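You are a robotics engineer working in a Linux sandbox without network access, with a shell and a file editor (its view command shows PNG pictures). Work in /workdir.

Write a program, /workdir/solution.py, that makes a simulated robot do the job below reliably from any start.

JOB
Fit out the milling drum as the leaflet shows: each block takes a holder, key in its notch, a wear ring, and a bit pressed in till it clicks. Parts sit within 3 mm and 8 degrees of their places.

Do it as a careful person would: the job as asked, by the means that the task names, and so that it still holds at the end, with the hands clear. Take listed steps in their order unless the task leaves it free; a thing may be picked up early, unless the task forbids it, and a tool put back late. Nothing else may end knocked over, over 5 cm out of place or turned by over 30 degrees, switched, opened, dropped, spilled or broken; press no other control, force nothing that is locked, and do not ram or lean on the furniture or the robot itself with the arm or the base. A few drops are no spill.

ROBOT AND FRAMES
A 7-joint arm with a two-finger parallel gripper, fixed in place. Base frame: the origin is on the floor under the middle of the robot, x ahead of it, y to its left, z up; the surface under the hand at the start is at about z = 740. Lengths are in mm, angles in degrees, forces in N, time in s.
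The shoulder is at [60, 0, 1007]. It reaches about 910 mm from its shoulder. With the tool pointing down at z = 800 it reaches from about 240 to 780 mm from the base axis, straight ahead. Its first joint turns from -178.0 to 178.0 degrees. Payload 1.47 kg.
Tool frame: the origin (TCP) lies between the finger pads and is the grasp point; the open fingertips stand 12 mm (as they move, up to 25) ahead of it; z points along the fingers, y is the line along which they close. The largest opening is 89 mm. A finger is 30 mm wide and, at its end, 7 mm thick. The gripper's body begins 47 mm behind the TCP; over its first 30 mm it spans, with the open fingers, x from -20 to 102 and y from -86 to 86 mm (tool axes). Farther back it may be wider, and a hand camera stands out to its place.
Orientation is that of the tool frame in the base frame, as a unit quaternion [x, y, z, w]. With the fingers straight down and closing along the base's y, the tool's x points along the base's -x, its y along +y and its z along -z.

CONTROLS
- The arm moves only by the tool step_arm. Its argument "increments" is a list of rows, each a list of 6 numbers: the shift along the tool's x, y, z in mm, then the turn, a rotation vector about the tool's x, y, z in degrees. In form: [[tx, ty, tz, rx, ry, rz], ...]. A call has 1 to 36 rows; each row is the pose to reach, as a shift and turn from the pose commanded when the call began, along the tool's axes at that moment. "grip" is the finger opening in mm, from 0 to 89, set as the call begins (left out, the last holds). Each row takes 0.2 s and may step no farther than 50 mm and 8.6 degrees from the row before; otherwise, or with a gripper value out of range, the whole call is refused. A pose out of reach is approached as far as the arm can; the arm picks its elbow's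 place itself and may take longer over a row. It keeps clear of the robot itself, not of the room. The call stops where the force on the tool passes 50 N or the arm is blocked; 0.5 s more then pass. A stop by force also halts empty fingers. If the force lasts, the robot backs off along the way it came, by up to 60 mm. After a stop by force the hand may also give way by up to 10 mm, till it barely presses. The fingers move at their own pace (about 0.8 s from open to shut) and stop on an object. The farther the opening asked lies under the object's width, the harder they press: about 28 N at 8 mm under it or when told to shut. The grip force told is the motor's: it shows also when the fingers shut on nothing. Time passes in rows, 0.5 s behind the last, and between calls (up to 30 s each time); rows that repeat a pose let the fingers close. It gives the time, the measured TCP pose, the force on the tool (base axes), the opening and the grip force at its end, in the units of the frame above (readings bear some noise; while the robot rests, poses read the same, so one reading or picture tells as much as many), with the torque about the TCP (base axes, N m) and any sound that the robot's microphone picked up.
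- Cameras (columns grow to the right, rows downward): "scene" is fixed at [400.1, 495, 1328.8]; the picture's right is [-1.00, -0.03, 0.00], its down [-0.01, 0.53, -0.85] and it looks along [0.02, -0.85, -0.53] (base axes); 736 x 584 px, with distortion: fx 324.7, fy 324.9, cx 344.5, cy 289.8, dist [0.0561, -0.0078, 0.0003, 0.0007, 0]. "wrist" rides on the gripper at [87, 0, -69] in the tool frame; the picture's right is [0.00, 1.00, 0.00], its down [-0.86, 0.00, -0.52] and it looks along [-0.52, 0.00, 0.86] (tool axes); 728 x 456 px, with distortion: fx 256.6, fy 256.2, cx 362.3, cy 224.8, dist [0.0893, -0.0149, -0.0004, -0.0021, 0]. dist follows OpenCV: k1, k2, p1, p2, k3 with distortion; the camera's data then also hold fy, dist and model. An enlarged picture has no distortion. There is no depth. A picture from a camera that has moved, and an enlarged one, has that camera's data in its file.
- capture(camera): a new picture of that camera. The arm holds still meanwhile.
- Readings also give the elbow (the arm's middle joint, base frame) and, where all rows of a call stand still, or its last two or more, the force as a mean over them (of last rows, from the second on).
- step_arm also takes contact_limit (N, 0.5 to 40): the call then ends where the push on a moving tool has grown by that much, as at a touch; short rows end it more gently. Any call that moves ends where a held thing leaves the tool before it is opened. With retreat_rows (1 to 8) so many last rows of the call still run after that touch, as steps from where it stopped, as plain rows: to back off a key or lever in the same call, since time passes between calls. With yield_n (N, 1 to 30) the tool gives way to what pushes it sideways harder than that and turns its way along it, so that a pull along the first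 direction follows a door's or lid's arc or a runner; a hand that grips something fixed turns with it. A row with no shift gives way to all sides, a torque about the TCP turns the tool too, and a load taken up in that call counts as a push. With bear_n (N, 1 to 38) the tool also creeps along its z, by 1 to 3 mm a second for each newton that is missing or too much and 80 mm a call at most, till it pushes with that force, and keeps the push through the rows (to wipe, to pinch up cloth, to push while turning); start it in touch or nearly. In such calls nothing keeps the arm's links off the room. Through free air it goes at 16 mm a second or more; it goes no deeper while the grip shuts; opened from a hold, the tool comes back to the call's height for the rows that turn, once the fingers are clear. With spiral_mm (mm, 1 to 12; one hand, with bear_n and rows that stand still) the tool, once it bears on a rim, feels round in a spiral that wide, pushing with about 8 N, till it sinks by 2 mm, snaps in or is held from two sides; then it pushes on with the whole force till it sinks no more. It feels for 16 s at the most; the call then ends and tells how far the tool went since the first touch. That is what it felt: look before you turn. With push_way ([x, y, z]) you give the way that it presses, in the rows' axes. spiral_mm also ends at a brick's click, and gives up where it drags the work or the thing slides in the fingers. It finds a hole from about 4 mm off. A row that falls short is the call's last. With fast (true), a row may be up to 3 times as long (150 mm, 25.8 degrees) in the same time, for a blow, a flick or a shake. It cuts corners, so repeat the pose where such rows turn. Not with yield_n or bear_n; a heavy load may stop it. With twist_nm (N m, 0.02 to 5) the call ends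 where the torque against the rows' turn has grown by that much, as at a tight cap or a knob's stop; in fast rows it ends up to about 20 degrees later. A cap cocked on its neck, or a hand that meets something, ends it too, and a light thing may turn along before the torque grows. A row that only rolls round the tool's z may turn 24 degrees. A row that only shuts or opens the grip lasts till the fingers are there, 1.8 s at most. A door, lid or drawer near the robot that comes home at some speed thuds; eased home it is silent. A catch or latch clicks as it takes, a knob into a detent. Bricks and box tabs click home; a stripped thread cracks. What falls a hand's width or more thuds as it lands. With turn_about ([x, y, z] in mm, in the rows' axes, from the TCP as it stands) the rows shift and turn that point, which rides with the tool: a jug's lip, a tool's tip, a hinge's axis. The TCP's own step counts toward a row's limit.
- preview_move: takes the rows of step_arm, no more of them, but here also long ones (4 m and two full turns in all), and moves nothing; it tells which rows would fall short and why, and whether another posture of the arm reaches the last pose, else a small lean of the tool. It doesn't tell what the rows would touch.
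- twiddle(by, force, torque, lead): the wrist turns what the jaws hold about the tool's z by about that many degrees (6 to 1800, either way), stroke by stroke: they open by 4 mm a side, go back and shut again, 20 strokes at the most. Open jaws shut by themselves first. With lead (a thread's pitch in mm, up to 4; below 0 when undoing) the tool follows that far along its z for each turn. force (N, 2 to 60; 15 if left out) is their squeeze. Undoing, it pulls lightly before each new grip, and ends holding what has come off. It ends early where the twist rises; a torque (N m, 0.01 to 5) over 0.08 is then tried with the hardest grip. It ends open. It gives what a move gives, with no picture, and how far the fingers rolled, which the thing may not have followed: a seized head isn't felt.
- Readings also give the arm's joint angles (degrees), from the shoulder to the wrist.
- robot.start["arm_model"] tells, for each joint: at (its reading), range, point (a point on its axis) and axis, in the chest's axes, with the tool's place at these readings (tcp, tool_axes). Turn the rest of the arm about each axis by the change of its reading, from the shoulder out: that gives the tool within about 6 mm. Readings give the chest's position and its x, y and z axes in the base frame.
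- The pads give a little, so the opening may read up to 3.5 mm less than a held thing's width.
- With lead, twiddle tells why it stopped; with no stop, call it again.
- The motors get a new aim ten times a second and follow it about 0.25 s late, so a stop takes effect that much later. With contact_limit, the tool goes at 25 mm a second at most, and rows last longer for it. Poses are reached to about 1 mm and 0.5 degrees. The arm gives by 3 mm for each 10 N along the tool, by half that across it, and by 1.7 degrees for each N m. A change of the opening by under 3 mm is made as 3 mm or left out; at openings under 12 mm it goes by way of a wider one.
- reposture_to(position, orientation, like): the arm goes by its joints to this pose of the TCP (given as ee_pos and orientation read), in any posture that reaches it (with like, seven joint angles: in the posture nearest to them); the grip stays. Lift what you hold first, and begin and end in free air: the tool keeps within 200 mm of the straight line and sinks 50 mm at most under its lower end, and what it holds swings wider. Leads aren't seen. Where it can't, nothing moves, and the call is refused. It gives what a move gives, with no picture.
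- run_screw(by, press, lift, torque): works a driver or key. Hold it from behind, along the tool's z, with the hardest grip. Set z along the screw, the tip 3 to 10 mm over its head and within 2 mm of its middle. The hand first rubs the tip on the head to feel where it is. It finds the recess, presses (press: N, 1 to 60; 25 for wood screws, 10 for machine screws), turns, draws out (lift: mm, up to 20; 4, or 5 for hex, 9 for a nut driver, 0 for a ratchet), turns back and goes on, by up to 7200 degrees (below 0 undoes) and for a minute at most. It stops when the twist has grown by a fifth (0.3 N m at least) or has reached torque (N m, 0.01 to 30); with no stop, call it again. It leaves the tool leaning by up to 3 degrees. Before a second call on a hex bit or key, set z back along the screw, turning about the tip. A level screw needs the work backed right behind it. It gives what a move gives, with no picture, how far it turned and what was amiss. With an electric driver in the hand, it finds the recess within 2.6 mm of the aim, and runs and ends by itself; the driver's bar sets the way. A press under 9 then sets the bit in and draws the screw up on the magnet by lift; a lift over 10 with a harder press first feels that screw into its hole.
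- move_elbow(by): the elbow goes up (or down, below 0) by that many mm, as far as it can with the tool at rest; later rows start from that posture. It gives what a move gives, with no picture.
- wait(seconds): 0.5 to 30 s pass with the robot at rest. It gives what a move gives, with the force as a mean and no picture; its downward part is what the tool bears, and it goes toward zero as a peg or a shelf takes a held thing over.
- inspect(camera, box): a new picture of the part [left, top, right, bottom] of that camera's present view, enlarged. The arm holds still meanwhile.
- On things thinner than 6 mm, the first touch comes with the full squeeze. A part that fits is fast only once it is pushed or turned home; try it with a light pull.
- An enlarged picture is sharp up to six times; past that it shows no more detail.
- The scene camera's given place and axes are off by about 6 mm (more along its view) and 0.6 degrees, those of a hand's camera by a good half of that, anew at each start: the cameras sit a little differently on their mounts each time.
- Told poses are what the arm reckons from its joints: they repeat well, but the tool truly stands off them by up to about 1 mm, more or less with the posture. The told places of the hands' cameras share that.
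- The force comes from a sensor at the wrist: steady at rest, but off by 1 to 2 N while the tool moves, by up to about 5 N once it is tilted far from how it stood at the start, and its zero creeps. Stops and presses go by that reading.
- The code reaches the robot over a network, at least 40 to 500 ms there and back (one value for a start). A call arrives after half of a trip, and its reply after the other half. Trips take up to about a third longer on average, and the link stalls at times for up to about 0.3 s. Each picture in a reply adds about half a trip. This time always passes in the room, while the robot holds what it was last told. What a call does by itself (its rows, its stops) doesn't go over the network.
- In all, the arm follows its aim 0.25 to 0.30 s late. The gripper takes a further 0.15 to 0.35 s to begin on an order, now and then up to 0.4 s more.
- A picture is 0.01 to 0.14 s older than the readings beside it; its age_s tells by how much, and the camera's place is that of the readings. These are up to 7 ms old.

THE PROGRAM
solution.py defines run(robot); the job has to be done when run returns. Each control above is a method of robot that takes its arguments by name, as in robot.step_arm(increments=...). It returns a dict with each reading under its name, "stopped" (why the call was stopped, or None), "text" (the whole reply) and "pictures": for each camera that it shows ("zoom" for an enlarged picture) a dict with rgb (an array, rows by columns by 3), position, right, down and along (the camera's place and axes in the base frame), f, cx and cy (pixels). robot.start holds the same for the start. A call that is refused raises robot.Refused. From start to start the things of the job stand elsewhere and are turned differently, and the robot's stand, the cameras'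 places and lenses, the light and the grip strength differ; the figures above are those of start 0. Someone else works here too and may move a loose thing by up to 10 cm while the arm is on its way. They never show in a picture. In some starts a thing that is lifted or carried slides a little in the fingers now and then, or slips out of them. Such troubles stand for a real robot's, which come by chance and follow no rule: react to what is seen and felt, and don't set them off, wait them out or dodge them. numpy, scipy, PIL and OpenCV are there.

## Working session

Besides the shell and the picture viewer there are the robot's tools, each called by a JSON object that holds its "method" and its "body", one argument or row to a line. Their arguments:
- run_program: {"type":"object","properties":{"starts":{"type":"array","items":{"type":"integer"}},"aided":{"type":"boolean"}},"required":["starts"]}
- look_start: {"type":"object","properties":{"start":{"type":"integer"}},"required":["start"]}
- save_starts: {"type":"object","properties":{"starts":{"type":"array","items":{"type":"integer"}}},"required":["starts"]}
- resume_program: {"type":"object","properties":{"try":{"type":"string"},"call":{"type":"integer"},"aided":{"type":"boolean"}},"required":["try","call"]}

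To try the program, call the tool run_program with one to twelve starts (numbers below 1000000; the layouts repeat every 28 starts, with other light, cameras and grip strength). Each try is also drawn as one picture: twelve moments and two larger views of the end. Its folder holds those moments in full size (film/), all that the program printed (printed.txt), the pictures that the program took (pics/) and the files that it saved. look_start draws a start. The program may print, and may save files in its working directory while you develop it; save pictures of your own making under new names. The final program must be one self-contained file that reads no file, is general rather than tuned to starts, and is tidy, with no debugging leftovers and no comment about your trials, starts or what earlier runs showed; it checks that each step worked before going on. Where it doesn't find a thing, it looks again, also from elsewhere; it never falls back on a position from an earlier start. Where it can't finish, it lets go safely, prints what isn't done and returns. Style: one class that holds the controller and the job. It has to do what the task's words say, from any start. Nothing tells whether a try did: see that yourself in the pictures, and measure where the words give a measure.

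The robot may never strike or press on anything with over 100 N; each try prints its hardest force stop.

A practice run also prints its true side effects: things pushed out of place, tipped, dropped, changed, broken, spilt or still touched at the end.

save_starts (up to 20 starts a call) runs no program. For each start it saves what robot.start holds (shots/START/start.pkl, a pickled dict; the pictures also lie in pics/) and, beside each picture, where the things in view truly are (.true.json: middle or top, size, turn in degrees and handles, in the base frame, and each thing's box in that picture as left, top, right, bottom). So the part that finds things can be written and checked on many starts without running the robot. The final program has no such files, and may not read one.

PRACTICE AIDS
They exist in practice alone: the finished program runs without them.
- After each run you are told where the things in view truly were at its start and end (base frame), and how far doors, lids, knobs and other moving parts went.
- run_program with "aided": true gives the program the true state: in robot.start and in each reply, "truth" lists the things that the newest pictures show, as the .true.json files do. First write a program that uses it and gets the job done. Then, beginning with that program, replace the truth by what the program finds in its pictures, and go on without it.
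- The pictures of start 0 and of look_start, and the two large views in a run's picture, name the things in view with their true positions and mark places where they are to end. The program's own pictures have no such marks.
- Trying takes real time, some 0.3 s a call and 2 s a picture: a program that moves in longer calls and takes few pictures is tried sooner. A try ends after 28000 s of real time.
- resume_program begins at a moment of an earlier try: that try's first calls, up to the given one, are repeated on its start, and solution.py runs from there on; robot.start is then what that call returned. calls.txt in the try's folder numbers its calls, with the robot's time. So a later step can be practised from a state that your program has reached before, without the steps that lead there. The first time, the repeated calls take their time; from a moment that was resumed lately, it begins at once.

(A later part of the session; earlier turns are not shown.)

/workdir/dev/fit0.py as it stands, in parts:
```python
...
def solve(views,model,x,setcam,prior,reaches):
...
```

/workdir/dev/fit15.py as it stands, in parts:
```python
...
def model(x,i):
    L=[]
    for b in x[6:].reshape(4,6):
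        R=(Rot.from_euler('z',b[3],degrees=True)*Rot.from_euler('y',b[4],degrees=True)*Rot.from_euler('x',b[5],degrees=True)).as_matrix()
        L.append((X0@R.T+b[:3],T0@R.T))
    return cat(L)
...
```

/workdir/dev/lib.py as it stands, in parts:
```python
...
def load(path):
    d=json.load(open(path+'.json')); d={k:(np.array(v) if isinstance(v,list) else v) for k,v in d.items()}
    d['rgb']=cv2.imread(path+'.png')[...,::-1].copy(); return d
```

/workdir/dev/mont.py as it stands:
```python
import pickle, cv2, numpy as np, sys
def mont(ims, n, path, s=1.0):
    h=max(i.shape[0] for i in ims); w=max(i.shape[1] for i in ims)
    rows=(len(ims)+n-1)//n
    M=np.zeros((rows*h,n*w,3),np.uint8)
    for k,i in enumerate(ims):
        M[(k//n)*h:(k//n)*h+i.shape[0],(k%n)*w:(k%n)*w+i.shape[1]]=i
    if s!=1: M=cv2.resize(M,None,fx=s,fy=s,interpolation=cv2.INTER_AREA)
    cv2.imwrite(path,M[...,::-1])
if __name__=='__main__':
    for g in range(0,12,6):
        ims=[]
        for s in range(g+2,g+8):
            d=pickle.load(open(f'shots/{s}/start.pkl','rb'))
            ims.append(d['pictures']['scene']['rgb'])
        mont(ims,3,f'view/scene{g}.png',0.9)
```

View /workdir/view/a.png

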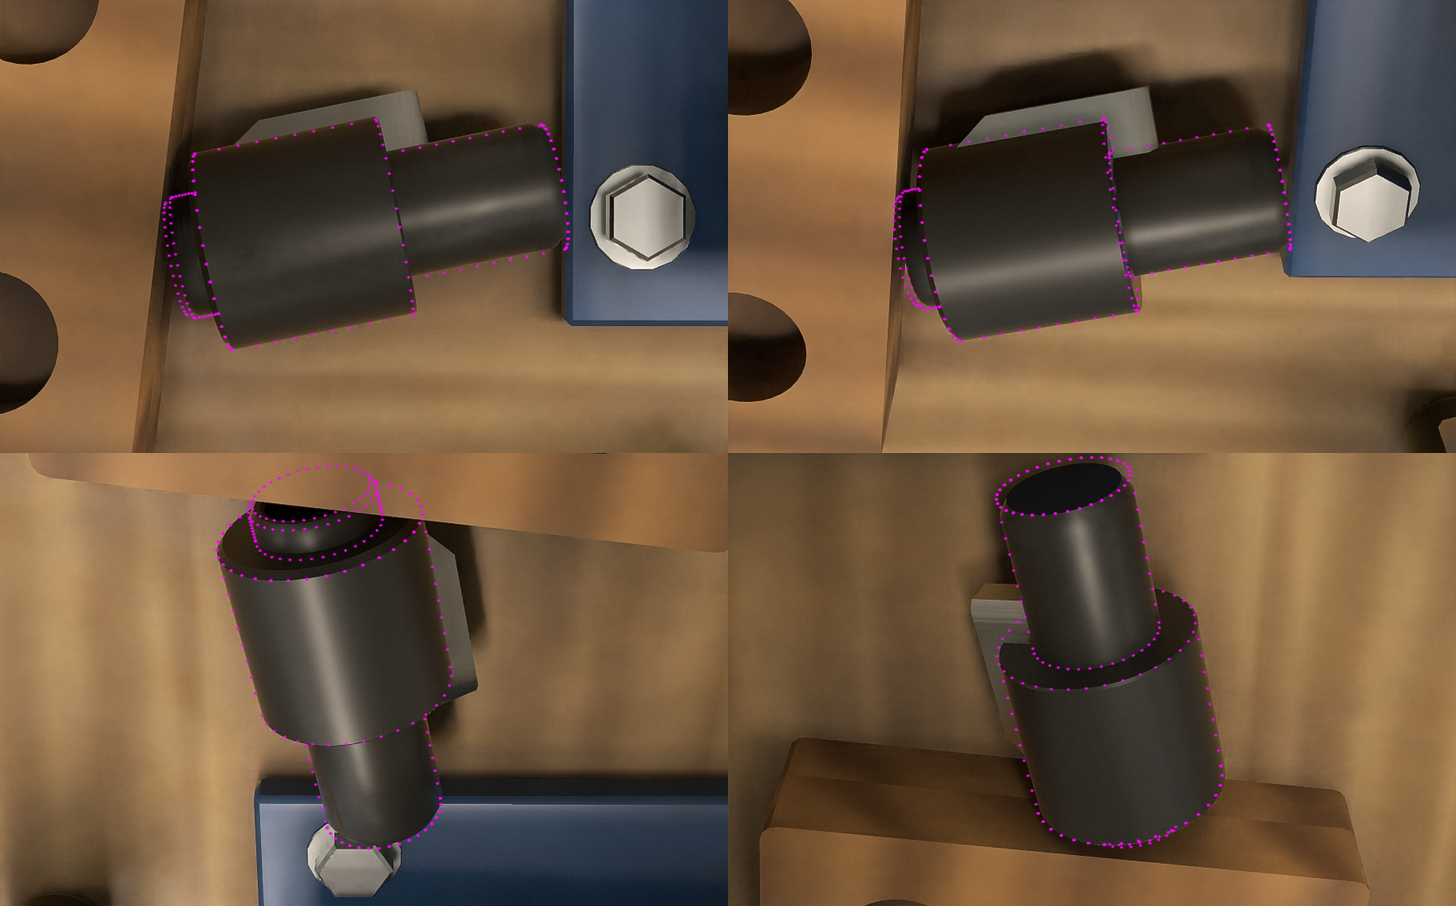

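View /workdir/view/b.png

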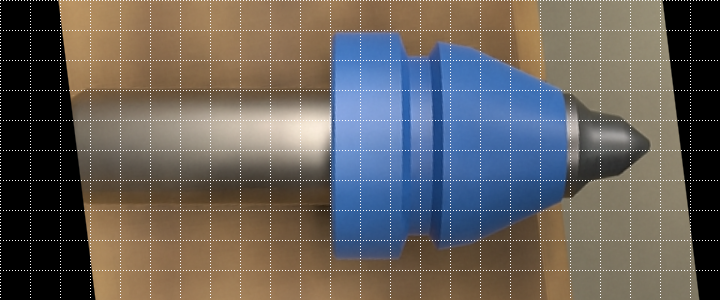

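```bash
cd /workdir/dev
cat > p1_base.py <<'E'
"""Fits out a milling drum: a holder, a wear ring and a cutter bit for each of its four blocks.

Lengths are in mm, angles in degrees, forces in N. Poses are 4 x 4 matrices in the base frame.
"""
from itertools import product
from types import SimpleNamespace

import cv2
import numpy as np
from scipy import ndimage
from scipy.spatial import ConvexHull
from scipy.spatial.transform import Rotation

X, Y, Z = np.eye(3)


# ---------------------------------------------------------------- geometry

def unit(v):
    v = np.asarray(v, float)
    return v / (np.linalg.norm(v, axis=-1, keepdims=True) + 1e-12)


def pose(place=(0, 0, 0), turn=(0, 0, 0)):
    """The pose with this place and this rotation vector; either may be a stack."""
    place, turn = np.broadcast_arrays(np.asarray(place, float), np.asarray(turn, float))
    out = np.zeros(place.shape[:-1] + (4, 4))
    rotation = Rotation.from_rotvec(np.radians(turn).reshape(-1, 3))
    out[..., :3, :3] = rotation.as_matrix().reshape(place.shape + (3,))
    out[..., :3, 3] = place
    out[..., 3, 3] = 1
    return out


def spin(axis, angle):
    return pose(turn=np.multiply.outer(angle, axis))


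def frame(place, z, x):
    """The pose at this place with this z axis, and its x axis as near as can be to x."""
    z = unit(z)
    y = unit(np.cross(z, x))
    out = pose(place)
    out[:3, :3] = np.c_[np.cross(y, z), y, z]
    return out


def inverse(T):
    return np.linalg.inv(T)


def apply(T, points):
    return np.asarray(points, float) @ np.swapaxes(T[..., :3, :3], -1, -2) + (
        T[..., None, :3, 3] if T.ndim > 2 else T[:3, 3])


def turn_of(T):
    return Rotation.from_matrix(T[..., :3, :3]).as_rotvec(degrees=True)


def angle(a, b):
    return np.degrees(np.arccos(np.clip((unit(a) * unit(b)).sum(-1), -1, 1)))


def heading(v):
    return np.degrees(np.arctan2(v[..., 1], v[..., 0]))


def level(bearing):
    """The horizontal unit vector with this heading."""
    a = np.radians(bearing)
    return np.stack([np.cos(a), np.sin(a), 0 * a], -1)


def wrap(a):
    return (a + 180) % 360 - 180


def soft(value, edge, width):
    """A smooth step from 0 to 1 as the value passes the edge."""
    return np.clip(0.5 + (value - edge) / (2 * width), 0, 1)


def box(x, y, z):
    return np.array(list(product(x, y, z)), float)


def barrel(*profile):
    """The corners of a convex body of revolution with this (radius, height) profile."""
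    return np.vstack([level(np.arange(0, 360, 22.5)) * r + Z * z for r, z in profile])


def solid(corners):
    """A convex body as its corners, its bounding planes and its bounding sphere."""
    planes = np.unique(ConvexHull(corners).equations.round(4), axis=0)
    middle = (corners.min(0) + corners.max(0)) / 2
    return SimpleNamespace(corners=corners, planes=planes, middle=middle,
                           radius=np.linalg.norm(corners - middle, axis=1).max())


def placed(T, solids):
    back = inverse(T)
    return [SimpleNamespace(corners=apply(T, s.corners), planes=s.planes @ back,
                            middle=apply(T, s.middle), radius=s.radius) for s in solids]


def gap(points, solids, most=30.0):
    """The distance of each point from the nearest solid (below 0 inside), up to `most`."""
    flat = points.reshape(-1, 3)
    out = np.full(len(flat), float(most))
    low, high = flat.min(0) - most, flat.max(0) + most
    for s in solids:
        a, b = s.corners.min(0), s.corners.max(0)
        if (a > high).any() or (b < low).any():
            continue
        near = np.flatnonzero(((flat > a - most) & (flat < b + most)).all(1))
        depth = (s.planes[:, :3] @ flat[near].T + s.planes[:, 3:]).max(0)
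        out[near] = np.minimum(out[near], depth)
    return out.reshape(points.shape[:-1])


def first_hit(origin, ways, solids, shrink=0.0):
    """How far rays from the origin along these unit vectors run till they meet a solid."""
    out = np.full(len(ways), np.inf)
    for s in solids:
        to = s.middle - origin
        near = np.flatnonzero(to @ to - (ways @ to) ** 2 < s.radius ** 2)
        if len(near):
            rate = s.planes[:, :3] @ ways[near].T
            rate[np.abs(rate) < 1e-9] = 1e-9
            run = -(s.planes[:, :3] @ origin + s.planes[:, 3] + shrink)[:, None] / rate
            enter = np.where(rate < 0, run, 0).max(0)
            leave = np.where(rate > 0, run, np.inf).min(0)
            out[near] = np.minimum(out[near], np.where(enter < leave, enter, np.inf))
    return out


def skin(corners, pitch):
    """Points on the faces of a six-faced body whose corners are in the order of box()."""
    c = corners.reshape(2, 2, 2, 3)
    steps = [np.linspace(0, 1, int(np.linalg.norm(np.diff(c, axis=k), axis=-1).max() / pitch) + 2)
             for k in range(3)]
    t = np.array(list(product(*steps)))
    t = t[((t == 0) | (t == 1)).any(1)]
    w = np.stack([1 - t, t], -1)
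    return np.einsum('ni,nj,nk,ijkd->nd', w[:, 0], w[:, 1], w[:, 2], c)


def line(a, b, count):
    """Edge points: rows of a place and a tangent."""
    a, b = np.asarray(a, float), np.asarray(b, float)
    t = np.linspace(0.1, 0.9, count)[:, None]
    return np.hstack([a + t * (b - a), np.tile(unit(b - a), (count, 1))])


def circle(radius, centre, count, start=0, end=360):
    a = start + (np.arange(count) + 0.5) / count * (end - start)
    return np.hstack([level(a) * radius + centre, level(a + 90)])


def moved(T, edges):
    return np.hstack([apply(T, edges[:, :3]), edges[:, 3:] @ T[:3, :3].T])


# ---------------------------------------------------------------- the things of the job

BENCH_HEIGHT = 740.0

# The drum's frame lies on the bench under its middle, with x away from the side that the blocks
# lean to. A block's frame lies in the mouth of its bore, with z out of it and x to the notch.
BLOCKS = [pose(place) @ spin(Z, 180) @ spin(Y, lean) for place, lean in (
    ((63.9, -120, 107.3), 16), ((29.9, -40, 120.3), 22),
    ((-5.3, 40, 129.8), 28), ((-41.3, 120, 135.5), 34))]
BLOCK_FACE = np.vstack(
    [line((-29, -28, 0), (-29, 28, 0), 10), circle(14.1, 0, 24, 30, 330)]
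    + [line((a, s * b, 0), (c, s * d, 0), count) for s in (1, -1) for a, b, c, d, count in (
        (-29, 28, 19, 28, 8), (19, 28, 29, 20, 3), (29, 20, 29, 5.6, 3), (14, 5.6, 29, 5.6, 4))])
DRUM = [solid(corners) for corners in (
    [box((-98.5, 98.5), (-207, 207), (0, 10))]
    + [barrel((11, 10), (9, 19)) + (x, y, 0) for x in (-74, 74) for y in (-190, 190)]
    + [apply(pose((-78, 0, -216.5)) @ spin(Y, a), box((-26, 26), (-170, 170), (286, 300)))
       for a in (1, 11, 21, 31)]
    + [np.array([(x, y + t, z) for t in (-5, 5) for x, z in ((-85, 10), (85, 10), (85, 25),
                                                             (0, 60), (-85, 70))], float)
       for y in (-140, 140)]
    + [apply(T, box((-29, 29), (-28, 28), (-90, 0))) for T in BLOCKS])]

WRIST_CAMERA = frame((87, 0, -69.6), (-0.517, 0, 0.856), Y)


def fingertip(opening):
    """How far the fingertips stand ahead of the TCP at this opening."""
    return np.sqrt(51.7 ** 2 - (opening / 2 - 10) ** 2) - 26.5


def hand_pieces(opening):
    """The hand in the tool frame, as six-faced bodies, each with the pitch to sample it at."""
    y, z = opening / 2, fingertip(opening)
    corner = z - 60 - 20 * (opening / 89) ** 0.7
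    link = np.array([(x, *p) for x in (-7, 7) for p in (
        (y + 12, z - 55), (y + 18, z - 42), (y + 38, corner - 14), (y + 51, corner + 3))])
    finger = [(box((-15.5, 15.5), (y, y + 7.5), (z - 40, z)), 4),
              (box((-8.5, 8.5), (y + 7.5, y + 14), (z - 40, z - 8)), 6),
              (box((-14, 14), (y + 2, y + 19), (z - 56, z - 38)), 8), (link, 8)]
    body = box((-25, 25), (-52, 52), (-155, -47))
    body[::2, 0] *= 1.5
    stalk = box((35, 88), (-6, 6), (-128, -112))
    stalk[4:, 2] += 32
    return finger + [(c * (1, -1, 1), pitch) for c, pitch in finger] + [
        (body, 14), (stalk, 14), (box((76, 108), (-15, 15), (-99, -65)), 12),
        (box((-55, -30), (-18, 18), (-121, -80)), 12),
        (box((-42, 42), (-55, 55), (-280, -155)), 25)]
E
cat > p2_arm.py <<'E'


class Trouble(Exception):
    """A step didn't work out."""


class DrumFitter:
    """The controller and the job."""

    def __init__(self, robot):
        self.robot = robot
        self.read(robot.start)
        self.chest = pose(robot.start['chest position'])
        self.chest[:3, :3] = np.transpose(robot.start['chest axes'])
        self.arm = {key: np.array(value, float) for key, value in robot.start['arm_model'].items()}
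        self.shoulder = apply(self.chest, self.arm['point'][1])
        self.lens = robot.start['pictures']['wrist']
        self.mount = np.eye(4)          # the wrist camera's true pose in its told pose
        self.wood = None                # the bench's colour in the wrist camera
        self.bench = BENCH_HEIGHT
        self.drum = None
        self.things = []
        self.held = None

    # ------------------------------------------------------------ the arm

    def read(self, reply):
        self.reply = reply
        self.tool = pose(reply['ee_pos'],
                         Rotation.from_quat(reply['orientation']).as_rotvec(degrees=True))
        self.joints = np.array(reply['joint angles'], float)
        self.opening = reply['gripper_width']
        return reply

    def forward(self, joints):
        """For a stack of joint angles: the tool's poses, and the joints' points and axes."""
        arm = self.arm
        T = np.tile(self.chest, (len(joints), 1, 1))
        points, axes = [], []
        for point, axis, turned in zip(arm['point'], unit(arm['axis']), (joints - arm['at']).T):
            points.append(T[:, :3, :3] @ point + T[:, :3, 3])
            axes.append(T[:, :3, :3] @ axis)
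            step = spin(axis, turned)
            step[:, :3, 3] = point - step[:, :3, :3] @ point
            T = T @ step
        tool = frame(arm['tcp'], arm['tool_axes'][2], arm['tool_axes'][0])
        return T @ tool, np.stack(points, 1), np.stack(axes, 1)

    def postures(self, poses):
        """Elbow-up joint angles for a stack of poses, and how much strain each means.

        The strain is 0 for an easy posture, grows near the arm's limits and is infinite for a
        pose out of reach.
        """
        wrist = poses[:, :3, 3] - 247 * poses[:, :3, 2] - self.shoulder
        q = np.tile([0.0, 0, 0, 100, 0, 70, 0], (len(poses), 1))
        q[:, 0] = heading(wrist)
        twist = inverse(self.forward(q)[0]) @ poses
        q[:, 6] = np.degrees(np.arctan2(twist[:, 1, 0] - twist[:, 0, 1],
                                        twist[:, 0, 0] + twist[:, 1, 1]))
        ease = np.array([1, 1, 0.15, 1, 1, 1, 1])
        for _ in range(22):
            T, points, axes = self.forward(q)
            miss = np.hstack([poses[:, :3, 3] - T[:, :3, 3],
                              4 * turn_of(poses @ inverse(T))])
            J = np.concatenate([np.radians(np.cross(axes, T[:, None, :3, 3] - points)), 4 * axes],
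                               2) * ease[:, None]
            Jt = J.transpose(0, 2, 1)
            step = (J @ np.linalg.solve(Jt @ J + 0.03 * np.eye(6), miss[..., None]))[..., 0] * ease
            q += step * np.minimum(1, 25 / (np.abs(step).max(1, keepdims=True) + 1e-9))
            q[:, 3] = np.clip(q[:, 3], 26, 175)
        q = wrap(q)
        strain = (np.maximum(0, 55 - q[:, 3]) / 25 + np.maximum(0, q[:, 3] - 135) / 20
                  + np.maximum(0, 25 - q[:, 5]) / 25 + np.maximum(0, q[:, 5] - 130) / 30
                  + np.maximum(0, np.abs(q[:, 4]) - 70) / 50
                  + np.maximum(0, np.abs(q[:, 6]) - 120) / 60)
        low, high = self.arm['range'].T
        fine = ((np.linalg.norm(miss, axis=1) < 1) & (q > low + 6).all(1) & (q < high - 6).all(1)
                & (q[:, 3] < 160))
        return q, np.where(fine, strain, np.inf)

    def follow(self, poses, pace=45.0, **options):
        """Moves the tool through these poses; returns why it was stopped, or None."""
        path, last = [], self.tool
        for T in poses:
            shift, turn = T[:3, 3] - last[:3, 3], turn_of(inverse(last) @ T)
            count = int(max(np.linalg.norm(shift) / pace, np.linalg.norm(turn) / 7.5)) + 1
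            path += [pose(shift * t) @ last @ pose(turn=turn * t)
                     for t in np.arange(1, count + 1) / count]
            last = T
        start = self.tool
        for k in range(0, len(path), 36):
            steps = inverse(start) @ np.array(path[k:k + 36])
            rows = np.hstack([steps[:, :3, 3], turn_of(steps)])
            if self.read(self.robot.step_arm(increments=rows.tolist(), **options))['stopped']:
                return self.reply['stopped']
            start = path[k:k + 36][-1]
        return None

    def offset(self, T):
        """How far the tool is from this pose, with a degree counted as 2 mm."""
        miss = inverse(self.tool) @ T
        return max(np.linalg.norm(miss[:3, 3]), 2 * np.linalg.norm(turn_of(miss)))

    def set_grip(self, opening):
        self.read(self.robot.step_arm(increments=[[0.0] * 6], grip=float(np.clip(opening, 0, 89))))
E
cat > p3_cam.py <<'E'

    # ------------------------------------------------------------ pictures

    def view(self, picture, on_hand=True):
        """A picture with its camera, and with the hand as it stood when it was taken."""
        told = frame(picture['position'], picture['along'], picture['right'])
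        lab = cv2.cvtColor(picture['rgb'].astype(np.float32) / 255, cv2.COLOR_RGB2Lab)
        return SimpleNamespace(
            rgb=picture['rgb'], lab=cv2.GaussianBlur(lab, (0, 0), 0.8) * np.float32([1, 1.3, 1.3]),
            told=told, camera=told @ self.mount if on_hand else told, lens=picture,
            tool=self.tool, maps=None,
            hand=placed(self.tool, [solid(c) for c, _ in hand_pieces(self.opening)]))

    @staticmethod
    def pixels(camera, lens, points):
        """Where points show in a picture; far outside it if they are out of the lens's field."""
        p = (points - camera[:3, 3]) @ camera[:3, :3]
        depth = np.maximum(p[..., 2], 1e-3)
        x, y = p[..., 0] / depth, p[..., 1] / depth
        r2 = x * x + y * y
        if 'dist' in lens:
            k1, k2, p1, p2, k3 = lens['dist']
            gain = 1 + r2 * (k1 + r2 * (k2 + r2 * k3))
            x, y = (x * gain + 2 * p1 * x * y + p2 * (r2 + 2 * x * x),
                    y * gain + 2 * p2 * x * y + p1 * (r2 + 2 * y * y))
        out = np.stack([lens['cx'] + lens['f'] * x, lens['cy'] + lens.get('fy', lens['f']) * y], -1)
        out[r2 > 4] = -1000
        return out.astype(np.float32)

    def sample(self, view, image, points, outside=np.nan):
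        """The image's values where the points show."""
        at = self.pixels(view.camera, view.lens, points).reshape(-1, 2)
        count = len(at)
        at = np.pad(at, ((0, -count % 512), (0, 0))).reshape(-1, 512, 2)
        values = cv2.remap(image, at, None, cv2.INTER_LINEAR, borderValue=(outside,) * 4)
        return values.reshape(-1, *image.shape[2:])[:count].reshape(
            points.shape[:-1] + image.shape[2:])

    @staticmethod
    def in_sight(view, points, solids, shrink=0.5):
        """Which of the points no solid hides."""
        eye = view.camera[:3, 3]
        return first_hit(eye, unit(points - eye), solids, shrink) > np.linalg.norm(
            points - eye, axis=1)

    def photograph(self, points):
        """An enlarged wrist picture that holds these points."""
        at = self.pixels(self.tool @ WRIST_CAMERA @ self.mount, self.lens, points)
        size = np.array(self.lens['rgb'].shape[1::-1])
        low, high = np.clip(at.min(0), 0, size), np.clip(at.max(0), 0, size)
        half = size / 2 * np.clip(((high - low) / size).max(), 1 / 6, 1)
        middle = np.clip((low + high) / 2, half, size - half)
        area = np.r_[middle - half, middle + half].round().astype(int).tolist()
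        return self.view(self.robot.inspect(camera='wrist', box=area)['pictures']['zoom'])

    # ------------------------------------------------------------ fitting models to edges

    def seek(self, view, edges, reach):
        """Looks across each model edge for the picture's edge, up to `reach` mm to either side.

        Returns the directions looked along, how far off the edges lie, and how clear they are.
        """
        points, tangents = edges[:, :3], edges[:, 3:]
        rays = points - view.camera[:3, 3]
        across = unit(np.cross(rays, tangents))
        pixel = np.median(rays @ view.camera[:3, 2]) / view.lens['f']
        reach = max(reach, 2 * pixel)
        count = int(np.clip(reach / (0.6 * pixel), 4, 24))
        step = reach / count
        offsets = np.arange(-count - 2, count + 3) * step
        probes = (points[:, None, None] + offsets[:, None, None] * across[:, None, None]
                  + np.array([-1, 0, 1])[:, None] * max(0.7, 1.5 * pixel) * tangents[:, None, None])
        colour = self.sample(view, view.lab, probes).mean(2)
        change = np.linalg.norm(colour[:, 2:] - colour[:, :-2], axis=2) / min(1, step / pixel)
        inside = np.isfinite(change[:, count + 1])
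        change = np.nan_to_num(change)
        before, here, after = change[:, :-2], change[:, 1:-1], change[:, 2:]
        offsets = offsets[2:-2]
        merit = (np.sqrt(here) * ((here > before) & (here >= after))
                 * np.exp(-1.2 * (offsets / reach) ** 2))
        best = np.arange(len(edges)), merit.argmax(1)
        bend = np.minimum(before[best] - 2 * here[best] + after[best], -1e-6)
        shift = offsets[best[1]] + step * np.clip((before[best] - after[best]) / (2 * bend), -1, 1)
        clear = soft(here[best], 3.5, 2.5) * (merit[best] > 0)
        return SimpleNamespace(points=points[inside], across=across[inside], shift=shift[inside],
                               clear=clear[inside], pixel=pixel, reach=reach)

    @staticmethod
    def robust_step(J, shift, clear, scale, stiffness, pull):
        """The parameter change that best explains the shifts, with little heed to stray ones."""
        change = np.zeros(J.shape[1])
        for widen in (3, 2, 1.4, 1, 1):
            weight = clear / (1 + ((shift - J @ change) / (scale * widen)) ** 2) ** 2
            change = np.linalg.solve((J.T * weight) @ J + np.diag(stiffness + 1e-2),
                                     (J.T * weight) @ shift + stiffness * pull)
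        return change

    def fit(self, T, model, views, reaches, stiffness=0.0, anchor=None, calibrate=False):
        """Refines a pose till the edges that model(T, view) gives lie on the pictures' edges.

        `stiffness` ties the pose to the anchor pose (at first, to itself), in its own axes.
        With `calibrate`, the wrist camera's mount is refined too.
        """
        anchor = T if anchor is None else anchor
        stiffness = np.broadcast_to(stiffness, 6)
        if calibrate:
            stiffness = np.r_[stiffness, 0.05, 0.05, 0.05, 4, 4, 4]
        for reach in reaches:
            rows, found = [], []
            for view in views:
                edges = model(T, view)
                if len(edges):
                    e = self.seek(view, edges, reach)
                    rows.append(np.hstack([
                        sign * np.hstack([e.across @ F[:3, :3], np.radians(
                            np.cross(e.points - F[:3, 3], e.across)) @ F[:3, :3]])
                        for sign, F in [(1, T), (-1, view.camera)][:1 + calibrate]]))
                    found.append(np.c_[e.shift, e.clear, np.full(len(e.shift), e.reach / 3)])
            if not rows:
                break
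            pull = np.concatenate([np.r_[D[:3, 3], turn_of(D)] for D in [
                inverse(T) @ anchor, inverse(self.mount)][:1 + calibrate]])
            change = self.robust_step(np.vstack(rows), *np.vstack(found).T, stiffness, pull)
            T = T @ pose(change[:3], change[3:6])
            if calibrate:
                self.mount = self.mount @ pose(change[6:9], change[9:])
                for view in views:
                    view.camera = view.told @ self.mount
        return T

    def agreement(self, T, model, views, slack=0.7):
        """The share of a model's visible edges that the pictures bear out."""
        marks = [np.zeros(8)]
        for view in views:
            edges = model(T, view)
            if len(edges):
                e = self.seek(view, edges, 2 * slack)
                marks.append(e.clear * np.exp(-0.5 * (e.shift / max(slack, 0.7 * e.pixel)) ** 2))
        return np.concatenate(marks).mean()

    # ------------------------------------------------------------ finding the drum

    def drum_edges(self, T, view):
        edges = moved(T, np.vstack([moved(block, BLOCK_FACE) for block in BLOCKS]))
        return edges[self.in_sight(view, edges[:, :3], view.hand + placed(T, DRUM), 1.0)]

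    def spot_drum(self, views):
        """The drum's rough pose from its row of yellow blocks, and how well that matches."""
        pitch = 5.0
        axis = np.arange(-1000, 1000, pitch)
        plane = np.stack([*np.meshgrid(axis, axis), np.full((len(axis),) * 2, self.bench + 100)], -1)
        layers = []
        for view in views:
            r, g, b = np.moveaxis(np.log(view.rgb.astype(np.float32) + 8), -1, 0)
            yellow = soft(g - b, 0.8, 0.15) * soft(r - g, 0.55, -0.1) * soft(g, 4.0, 0.2)
            layers.append(self.sample(view, yellow, plane))
        seen = np.isfinite(layers)
        yellow = (np.nansum(layers, 0) / np.maximum(seen.sum(0), 1)).astype(np.float32)
        yellow[np.abs(np.linalg.norm(plane[..., :2], axis=-1) - 600) > 400] = 0
        local = plane[160:241, 160:241] * (1, 1, 0)
        best = 0, None
        for yaw in range(0, 360, 4):
            back = apply(spin(Z, -yaw), local)
            template = sum((np.abs(back - apply(T, (0, 0, -25)) * (1, 1, 0)) < (40, 30, 1)).all(-1)
                           for T in BLOCKS).astype(np.float32)
            template = template / template.sum() - 1.5 / template.size
            match = cv2.filter2D(yellow, -1, template)
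            match[angle(plane * (1, 1, 0), level(yaw)) > 60] = 0
            at = np.unravel_index(match.argmax(), match.shape)
            if match[at] > best[0]:
                best = match[at], pose(plane[at] - 100 * Z, Z * yaw)
        return best
E
cat > build.sh <<'E'
#!/bin/bash
cd /workdir/dev; cat p[0-9]_*.py > core.py
E
chmod +x build.sh; ./build.sh
cat > off.py <<'E'
import pickle, json, sys, time, glob
sys.path.insert(0,'/workdir/dev')
from core import *
from mont import mont
np.set_printoptions(suppress=True,precision=2,linewidth=170)
class Fake:
    class Refused(Exception): pass
    def __init__(s,n): s.start=pickle.load(open(f'/workdir/shots/{n%28}/start.pkl','rb'))
def truth(n):
    T={}
    for c in ['scene','wrist']:
        for t in json.load(open(f'/workdir/shots/{n%28}/pics/000_{c}.true.json'))['things']:
            T[(t['name'],tuple(t['centre']))]=t
    return list(T.values())
def dots(J,v,P,im=None,col=(255,0,255),r=10):
    im=v.rgb.copy() if im is None else im
    for u in J.pixels(v.camera,v.lens,P[:,:3]):
        if abs(u).max()<2000: cv2.circle(im,(int(u[0]*16),int(u[1]*16)),r,col,-1,cv2.LINE_AA,4)
    return im
E
cat > t1.py <<'E'
from off import *
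ims=[];A=[]
for n in range(28):
    J=DrumFitter(Fake(n)); P=J.robot.start['pictures']
    vs=[J.view(P['scene'],False),J.view(P['wrist'])]
    t=time.time(); m,T=J.spot_drum(vs[:1])
    best=max((J.fit(T@pose((dx,dy,0)),J.drum_edges,vs[:1],(12,10,8,6,4),[0,0,100,1e4,1e4,0]) for dx in(-12,0,12) for dy in(-12,0,12)),key=lambda T:J.agreement(T,J.drum_edges,vs[:1]))
    L=apply(inverse(best),[t['centre'] for t in truth(n) if t['name'] in('bit holder','wear ring','cutter bit')]);A.append(L)
    print(n,round(m,2),T[:2,3],round(heading(T[:3,0])),best[:2,3],heading(best[:3,0]).round(1),J.agreement(best,J.drum_edges,vs[:1]).round(2),'robot',apply(inverse(best),J.shoulder)[:2].round(),L.min(0)[:2].round(),L.max(0)[:2].round(),round(time.time()-t,1))
E
python3 t1.py
```

```text
0 0.41 [ 420. -265.] -52 [ 415.28 -262.36] -44.7 0.81 robot [-437.  -63.] [-157. -477.] [255. 433.] 2.1
1 0.39 [355. 430.] 48 [352.68 423.96] 45.4 0.87 robot [-508.  -89.] [-214. -407.] [229. 358.] 1.8
2 0.24 [485. 105.] 0 [488.66  94.11] 0.1 0.84 robot [-429.  -93.] [-166. -421.] [179. 370.] 1.8
3 0.61 [600.  85.] -8 [600.01  96.82] -0.2 0.94 robot [-540.  -99.] [-177. -479.] [207. 451.] 2.1
4 0.37 [495. 105.] 0 [494.26  89.43] 0.1 0.77 robot [-434.  -89.] [-221. -437.] [169. 469.] 1.8
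5 0.4 [450. 355.] 4 [442.38 348.72] 0.3 0.77 robot [-385. -346.] [-216. -437.] [155. 448.] 2.1
6 0.67 [315. 450.] 44 [311.52 445.21] 45.8 0.82 robot [-495. -130.] [-171. -453.] [158. 466.] 1.9
7 0.26 [595.  60.] 4 [592.4   51.41] 0.3 0.9 robot [-533.  -49.] [-204. -476.] [199. 441.] 2.1
8 0.32 [545.  55.] -4 [542.86  47.34] 0.5 0.92 robot [-483.  -43.] [-206. -451.] [144. 442.] 1.9
9 0.54 [ 540. -280.] -48 [ 554.15 -279.75] -50.0 0.36 robot [-532. -198.] [-201. -535.] [216. 429.] 2.2
10 0.64 [590. 110.] -4 [585.67  96.78] 0.0 0.92 robot [-526.  -97.] [-217. -407.] [137. 470.] 1.9
11 0.35 [445. 100.] 0 [439.56  91.74] 0.4 0.91 robot [-380.  -89.] [-181. -488.] [173. 376.] 2.2
12 0.57 [495. -15.] -8 [484.39   4.43] -8.7 0.37 robot [-419.  -69.] [-206. -393.] [277. 499.] 1.9
13 0.27 [365. 395.] 44 [382.87 386.56] 45.3 0.68 robot [-502.  -42.] [-185. -462.] [184. 403.] 2.2
14 0.51 [345. 420.] 44 [344.48 417.95] 45.4 0.87 robot [-497.  -91.] [-170. -456.] [145. 288.] 2.0
15 0.28 [540. -50.] -4 [538.39 -58.62] 0.2 0.86 robot [-478.   60.] [-194. -524.] [207. 333.] 2.2
16 0.4 [420. 415.] 48 [419.03 408.75] 44.7 0.86 robot [-543.  -38.] [-197. -497.] [205. 475.] 2.0
17 0.63 [455.  10.] -4 [451.58  -1.68] -0.1 0.91 robot [-392.    1.] [-204. -378.] [108. 401.] 2.2
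18 0.12 [485. 160.] 0 [490.93 154.07] -0.0 0.88 robot [-431. -154.] [-212. -441.] [101. 380.] 1.9
19 0.58 [380. 380.] 44 [379.02 375.82] 44.8 0.94 robot [-491.  -42.] [-184. -477.] [299. 297.] 2.0
20 0.59 [480.  85.] -4 [498.09  72.83] -3.6 0.37 robot [-433. -100.] [-167. -525.] [224. 220.] 1.7
21 0.63 [475. 140.] -4 [466.48 158.16] -2.5 0.39 robot [-399. -176.] [-186. -526.] [194. 402.] 2.0
22 0.28 [415. 360.] 48 [422.46 350.47] 45.0 0.67 robot [-504.    9.] [-206. -516.] [165. 387.] 1.7
23 0.58 [590. 150.] -4 [601.31 126.69] -0.6 0.51 robot [-540. -132.] [-193. -473.] [174. 380.] 2.0
24 0.26 [315. 455.] 48 [319.9  454.63] 44.9 0.56 robot [-505. -138.] [-194. -448.] [159. 325.] 1.8
25 0.29 [540.  65.] 4 [537.79  56.31] 0.6 0.87 robot [-478.  -51.] [-195. -459.] [183. 428.] 2.0
26 0.56 [490. 335.] 36 [493.15 329.06] 45.3 0.76 robot [-539.   77.] [-191. -461.] [173. 465.] 1.8
27 0.63 [455. 130.] -8 [453.6  150.66] 0.2 0.86 robot [-394. -149.] [-217. -463.] [181. 336.] 2.0
```

```bash
cd /workdir/dev; cat > p4_move.py <<'E'

    # ------------------------------------------------------------ getting about

    def obstacles(self, *ignored):
        """All that the hand has to keep clear of, but for the bench and the ignored things."""
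        solids = [] if self.drum is None else placed(self.drum, DRUM)
        for thing in self.things:
            if thing is not self.held and not any(thing is other for other in ignored):
                solids += placed(thing.pose, SHAPES[thing.kind])
        return solids

    def hand_points(self, opening, coarse=1.0):
        return np.vstack([skin(c, pitch * coarse) for c, pitch in hand_pieces(opening)])

    def room(self, poses, points, solids, most=30.0):
        """For each tool pose, how far these points of the tool stay from solids and bench."""
        world = apply(poses, points)
        return np.minimum(gap(world, solids, most), world[..., 2] - self.bench).min(-1)

    def raised(self, T, height):
        """The pose lifted to this height and drawn in as far as the arm needs, with its joints."""
        out = unit((T[:3, 3] - self.shoulder) * (1, 1, 0))
        lift = Z * max(0, height - T[2, 3])
        poses = pose(lift - np.outer([0, 30, 60, 100, 150, -40, -80], out)) @ T
        joints, strain = self.postures(poses)
        best = np.argmin(strain + 0.3 * np.arange(len(poses)))
        return (poses[best], joints[best]) if np.isfinite(strain[best]) else None

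    def route(self, goal, floor):
        """The lowest clear way to the goal: up, across by the joints, and down."""
        points = self.hand_points(self.opening, 2)
        if self.held is not None:
            points = np.vstack([points, apply(self.held.in_hand, SURFACE[self.held.kind])])
        solids = self.obstacles()
        ends = self.room(np.array([self.tool, goal]), points, solids)
        lowest = max(floor, min(self.tool[2, 3], goal[2, 3]))
        best = -np.inf, None
        for height in np.arange(lowest, max(lowest, self.bench + 420) + 1, 30):
            up, down = self.raised(self.tool, height), self.raised(goal, height)
            if up is None or down is None:
                continue
            count = int(np.abs(down[1] - up[1]).max() / 4) + 2
            across = self.forward(np.linspace(up[1], down[1], count))[0]
            legs = [pose(np.outer(np.linspace(0, 1, 9), top[:3, 3] - T[:3, 3])) @ T
                    for T, top in ((self.tool, up[0]), (goal, down[0]))]
            path = np.concatenate([legs[0], across, legs[1]])
            near = np.linalg.norm(path[:, None, :3, 3] - [self.tool[:3, 3], goal[:3, 3]], axis=2)
            wanted = np.minimum(25, (np.minimum(ends, 25) - 3 + 0.12 * near).min(1))
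            spare = (self.room(path, points, solids) - wanted).min()
            if spare > best[0]:
                best = spare, [up[0], *across[1:-1], down[0], goal]
            if spare >= 0:
                break
        if best[0] < -8:
            raise Trouble('found no clear way for the hand')
        return best[1]

    def travel(self, goal, floor=0.0):
        """Takes the hand to a pose in free air."""
        for _ in range(3):
            stopped = self.follow(self.route(goal, floor))
            if self.offset(goal) < 4:
                return
            if stopped and 'force' in stopped:
                raise Trouble('the hand met something on its way')
            if not stopped and self.offset(goal) < 12:
                self.follow([goal])
                if self.offset(goal) < 4:
                    return
            self.mend_posture()
        raise Trouble("the arm didn't get where it was sent")

    def mend_posture(self):
        """Brings the arm back into an elbow-up posture, high above the bench."""
        high = self.raised(self.tool, self.bench + 380)
        if high is not None:
            self.follow([high[0]])
            try:
                self.read(self.robot.reposture_to(
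                    position=high[0][:3, 3].tolist(), like=high[1].tolist(),
                    orientation=Rotation.from_matrix(high[0][:3, :3]).as_quat().tolist()))
            except self.robot.Refused:
                pass

    # ------------------------------------------------------------ the first look round

    def aimed(self, target, distance, way, side):
        """The tool pose from which the wrist camera looks straight at the target."""
        T = frame((0, 0, 0), way, side)
        return pose(target - apply(T @ WRIST_CAMERA, Z * distance)) @ T

    def overhead(self, spot, height=490):
        """Takes the camera above this spot of the bench, or as near to that as the arm gets."""
        out = (spot - self.shoulder) * (1, 1, 0)
        eye = self.shoulder * (1, 1, 0) + unit(out) * np.clip(np.linalg.norm(out), 400, 680)
        eye += Z * (self.bench + height)
        self.travel(self.aimed(eye, 0, unit(out) * 0.3 - Z, out), self.bench + 330)
        ahead, left = unit(out), np.cross(Z, unit(out))
        foot = eye - Z * height
        return self.photograph(foot + 0.52 * height * np.array([ahead, -ahead, left, -left]))

    def find_drum(self):
        """Finds the drum, and calibrates the wrist camera on the faces of its blocks."""
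        match, guess = self.spot_drum([self.view(self.robot.start['pictures']['scene'], False)])
        spots = [guess[:3, 3]] if match > 0.05 else []
        spots += [self.shoulder + 520 * level(heading(self.tool[:3, 3] - self.shoulder) + a)
                  for a in (0, -40, 40, -80, 80)]
        upright = [0, 0, 0.05, 1e4, 1e4, 0]
        for spot in spots:
            views = [self.overhead(spot)]
            match, guess = self.spot_drum(views)
            if match < 0.2:
                continue
            fits = [self.fit(guess @ pose((x, y, 0), (0, 0, yaw)), self.drum_edges, views,
                             (12, 9, 6, 4, 3), upright)
                    for x, y, yaw in product((-10, 0, 10), (-10, 0, 10), (-4, 4))]
            marks = [self.agreement(T, self.drum_edges, views) for T in fits]
            if max(marks) > 0.55:
                self.drum = fits[np.argmax(marks)]
                break
        else:
            raise Trouble("didn't find the drum")
        faces = apply(self.drum, np.vstack([moved(T, BLOCK_FACE)[:, :3] for T in BLOCKS]))
        middle, axes = faces.mean(0), self.drum[:3, :3]
        for way, side in (((0.6, 0, -1), X), ((0.2, 0.15, -1), Y), ((0, 0, -1), X),
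                          ((0.2, -0.15, -1), -Y)):
            poses = np.array([self.aimed(middle, distance, axes @ way, axes @ side)
                              for distance in range(300, 460, 20)])
            usable = np.isfinite(self.postures(poses)[1]) & (poses[:, 2, 3] > self.bench + 315)
            if usable.any():
                self.travel(poses[usable.argmax()], self.bench + 315)
                views.append(self.photograph(middle + 1.1 * (faces - middle)))
        self.drum = self.fit(self.drum, self.drum_edges, views, (9, 7, 5, 4, 3, 2, 1.5, 1, 1),
                             [0, 0, 0, 1e4, 1e4, 0], calibrate=True)
        if self.agreement(self.drum, self.drum_edges, views) < 0.55:
            raise Trouble("couldn't make out the drum's blocks")
        self.bench = self.drum[2, 3]
        return views
E
cat > p5_tmp.py <<'E'
SHAPES={}; SURFACE={}
E
./build.sh
cat > dbg.py <<'E'
import sys, pickle, time, os
sys.path.insert(0,'/workdir/dev')
from core import *
np.set_printoptions(suppress=True,precision=2,linewidth=170)
class Rec(DrumFitter):
    nview=0
    def view(s,picture,on_hand=True):
        v=super().view(picture,on_hand)
        s.nview+=1; v.n=s.nview
        ok,buf=cv2.imencode('.png',picture['rgb'])
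        pickle.dump(dict(pic={k:x for k,x in picture.items() if k!='rgb'},png=buf,tool=s.tool,opening=s.opening,mount=s.mount,drum=s.drum,on_hand=on_hand),open(f'v{s.nview:03d}.pkl','wb'))
        return v
E
cat > ../solution.py <<'E'
import sys; sys.path.insert(0,'/workdir/dev')
from dbg import *
class T(Rec):
    def travel(s,g,f=0):
        super().travel(g,f); print('  q',s.joints,'plan',s.postures(g[None])[0][0].round(),'off',round(s.offset(g),1))
    def mend_posture(s): print('MEND',s.reply['stopped']); super().mend_posture()
def run(robot):
    t=time.time(); J=T(robot)
    vs=J.find_drum()
    for y in (-520,-260,0,260,520):
        J.overhead(apply(J.drum,(20,y,0)))
        if y in(-260,260): J.view(robot.capture(camera='wrist')['pictures']['wrist'])
    print('drum',J.drum[:3,3],heading(J.drum[:3,0]).round(2),'mount',J.mount[:3,3],turn_of(J.mount),[round(J.agreement(J.drum,J.drum_edges,[v]),2) for v in vs],'real',round(time.time()-t))
E
```

```text
(no output)
```

{"method": "run_program", "body": {
  "starts": [12]
}}

```text
start 12: the program crashed; ended at 51 s after 15 calls; force stops 0; side effects: none; picture: runs/008_start12/film.png
truly, at the start (base frame, mm): bit holder middle [339.0, 122.0, 781.0], turned -166.0 degrees; wear ring middle [296.0, 22.0, 745.0], turned -178.0 degrees; bit holder middle [491.0, 508.0, 765.0], turned -23.0 degrees; wear ring middle [317.0, -201.0, 745.0], turned 65.0 degrees; bit holder middle [286.0, -29.0, 760.0], turned -99.0 degrees; wear ring middle [403.0, -373.0, 745.0], turned 166.0 degrees; bit holder middle [335.0, 389.0, 781.0], turned 162.0 degrees; wear ring middle [391.0, -266.0, 745.0], turned -172.0 degrees; cutter bit middle [753.0, -50.0, 759.0], turned 43.0 degrees; cutter bit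 middle [744.0, -133.0, 759.0], turned 50.0 degrees; cutter bit middle [402.0, -381.0, 768.0], turned -167.0 degrees; cutter bit middle [669.0, -369.0, 759.0], turned -50.0 degrees; holder block middle [516.0, 348.0, 758.0], turned -84.0 degrees
truly, at the end (base frame, mm): bit holder middle [339.0, 122.0, 781.0], turned -166.0 degrees; wear ring middle [296.0, 22.0, 745.0], turned -178.0 degrees; bit holder middle [491.0, 508.0, 765.0], turned -23.0 degrees; wear ring middle [317.0, -201.0, 745.0], turned 65.0 degrees; bit holder middle [286.0, -29.0, 760.0], turned -99.0 degrees; wear ring middle [403.0, -373.0, 745.0], turned 166.0 degrees; bit holder middle [335.0, 389.0, 781.0], turned 162.0 degrees; wear ring middle [391.0, -266.0, 745.0], turned -172.0 degrees; cutter bit middle [753.0, -50.0, 759.0], turned 43.0 degrees; cutter bit middle [744.0, -133.0, 759.0], turned 50.0 degrees; cutter bit middle [402.0, -381.0, 768.0], turned -167.0 degrees; cutter bit middle [669.0, -369.0, 759.0], turned -50.0 degrees
  q [ 35.2 -37.8 -24.5 123.4 -19.7  75.6  17.2] plan [ -2. -33.   0. 124.   0.  72.   0.] off 0.6
  q [ 49.3 -18.2 -22.3 111.1  -8.8  69.4   7. ] plan [ 22. -17.   0. 111.   0.  69.   0.] off 1.0
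  q [ 31.3 -22.9 -38.7 110.4 -18.4  71.8  14.2] plan [-18. -17.   0. 111.   0.  69.   0.] off 1.9
  q [ 66.5 -17.   -3.4 111.4  -1.5  68.9   1.3] plan [ 62. -17.   0. 111.   0.  69.   0.] off 1.6
  q [  8.6 -30.3 -49.1 110.1 -28.8  75.3  22. ] plan [-58. -17.   0. 111.   0.  69.   0.] off 0.6
  q [ 84.4 -17.4  14.3 111.3   5.6  68.9  -4.3] plan [102. -17.   0. 111.   0.  69.   0.] off 2.7
Traceback (most recent call last):
  File "solution.py", line 9, in run
    vs=J.find_drum()
  File "/workdir/dev/core.py", line 612, in find_drum
    raise Trouble("didn't find the drum")
core.Trouble: didn't find the drum
```

```bash
df -h /workdir | tail -1
```

```text
/dev/vda        252G  1.5G   80G   2% /
```

```bash
cd /workdir/dev; cat >> off.py <<'E'
def loadview(J,path):
    d=pickle.load(open(path,'rb')); pic=dict(d['pic'],rgb=cv2.imdecode(d['png'],1))
    J.tool=d['tool']; J.opening=d['opening']; v=J.view(pic,d['on_hand']); v.d=d; return v
E
cat > t2.py <<'E'
from off import *
J=DrumFitter(Fake(12)); v=loadview(J,'/workdir/runs/008_start12/v002.pkl')
m,g=J.spot_drum([v]); print(m,g[:3,3],heading(g[:3,0]))
fits=[J.fit(g @ pose((x, y, 0), (0, 0, yaw)), J.drum_edges, [v],(12, 9, 6, 4, 3), [0, 0, 0.05, 1e4, 1e4, 0]) for x, y, yaw in product((-10, 0, 10), (-10, 0, 10), (-4, 4))]
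marks=[J.agreement(T,J.drum_edges,[v]) for T in fits]; print(np.array(marks))
T=fits[np.argmax(marks)]
mont([dots(J,v,J.drum_edges(T,v),dots(J,v,J.drum_edges(g,v),col=(0,255,0)))],1,'/workdir/view/a.png')
E
python3 t2.py
```

```text
0.47058302 [495.   0. 740.] 0.0
[0. 0. 0. 0. 0. 0. 0. 0. 0. 0. 0. 0. 0. 0. 0. 0. 0. 0.]
```

View /workdir/view/a.png

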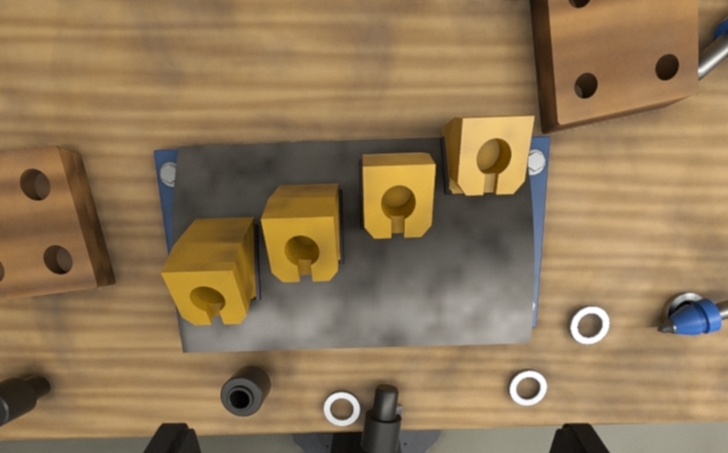

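```bash
cd /workdir/dev; python3 - <<'E'
import re
s=open('p3_cam.py').read()
s=s.replace("hand=placed(self.tool, [solid(c) for c, _ in hand_pieces(self.opening)]))","hand=placed(self.tool, [solid(c) for c, _ in hand_pieces(self.opening)[:IN_VIEW]]))")
open('p3_cam.py','w').write(s)
s=open('p1_base.py').read()
s=s.replace("WRIST_CAMERA = frame((87, 0, -69.6), (-0.517, 0, 0.856), Y)\n","WRIST_CAMERA = frame((87, 0, -69.6), (-0.517, 0, 0.856), Y)\nIN_VIEW = 9     # so many of the hand's pieces can show in the wrist camera\n")
open('p1_base.py','w').write(s)
E
./build.sh; python3 t2.py
```

```text
0.47058302 [495.   0. 740.] 0.0
[0.28 0.24 0.26 0.24 0.18 0.19 0.89 0.89 0.89 0.89 0.18 0.28 0.27 0.89 0.89 0.88 0.18 0.18]
```

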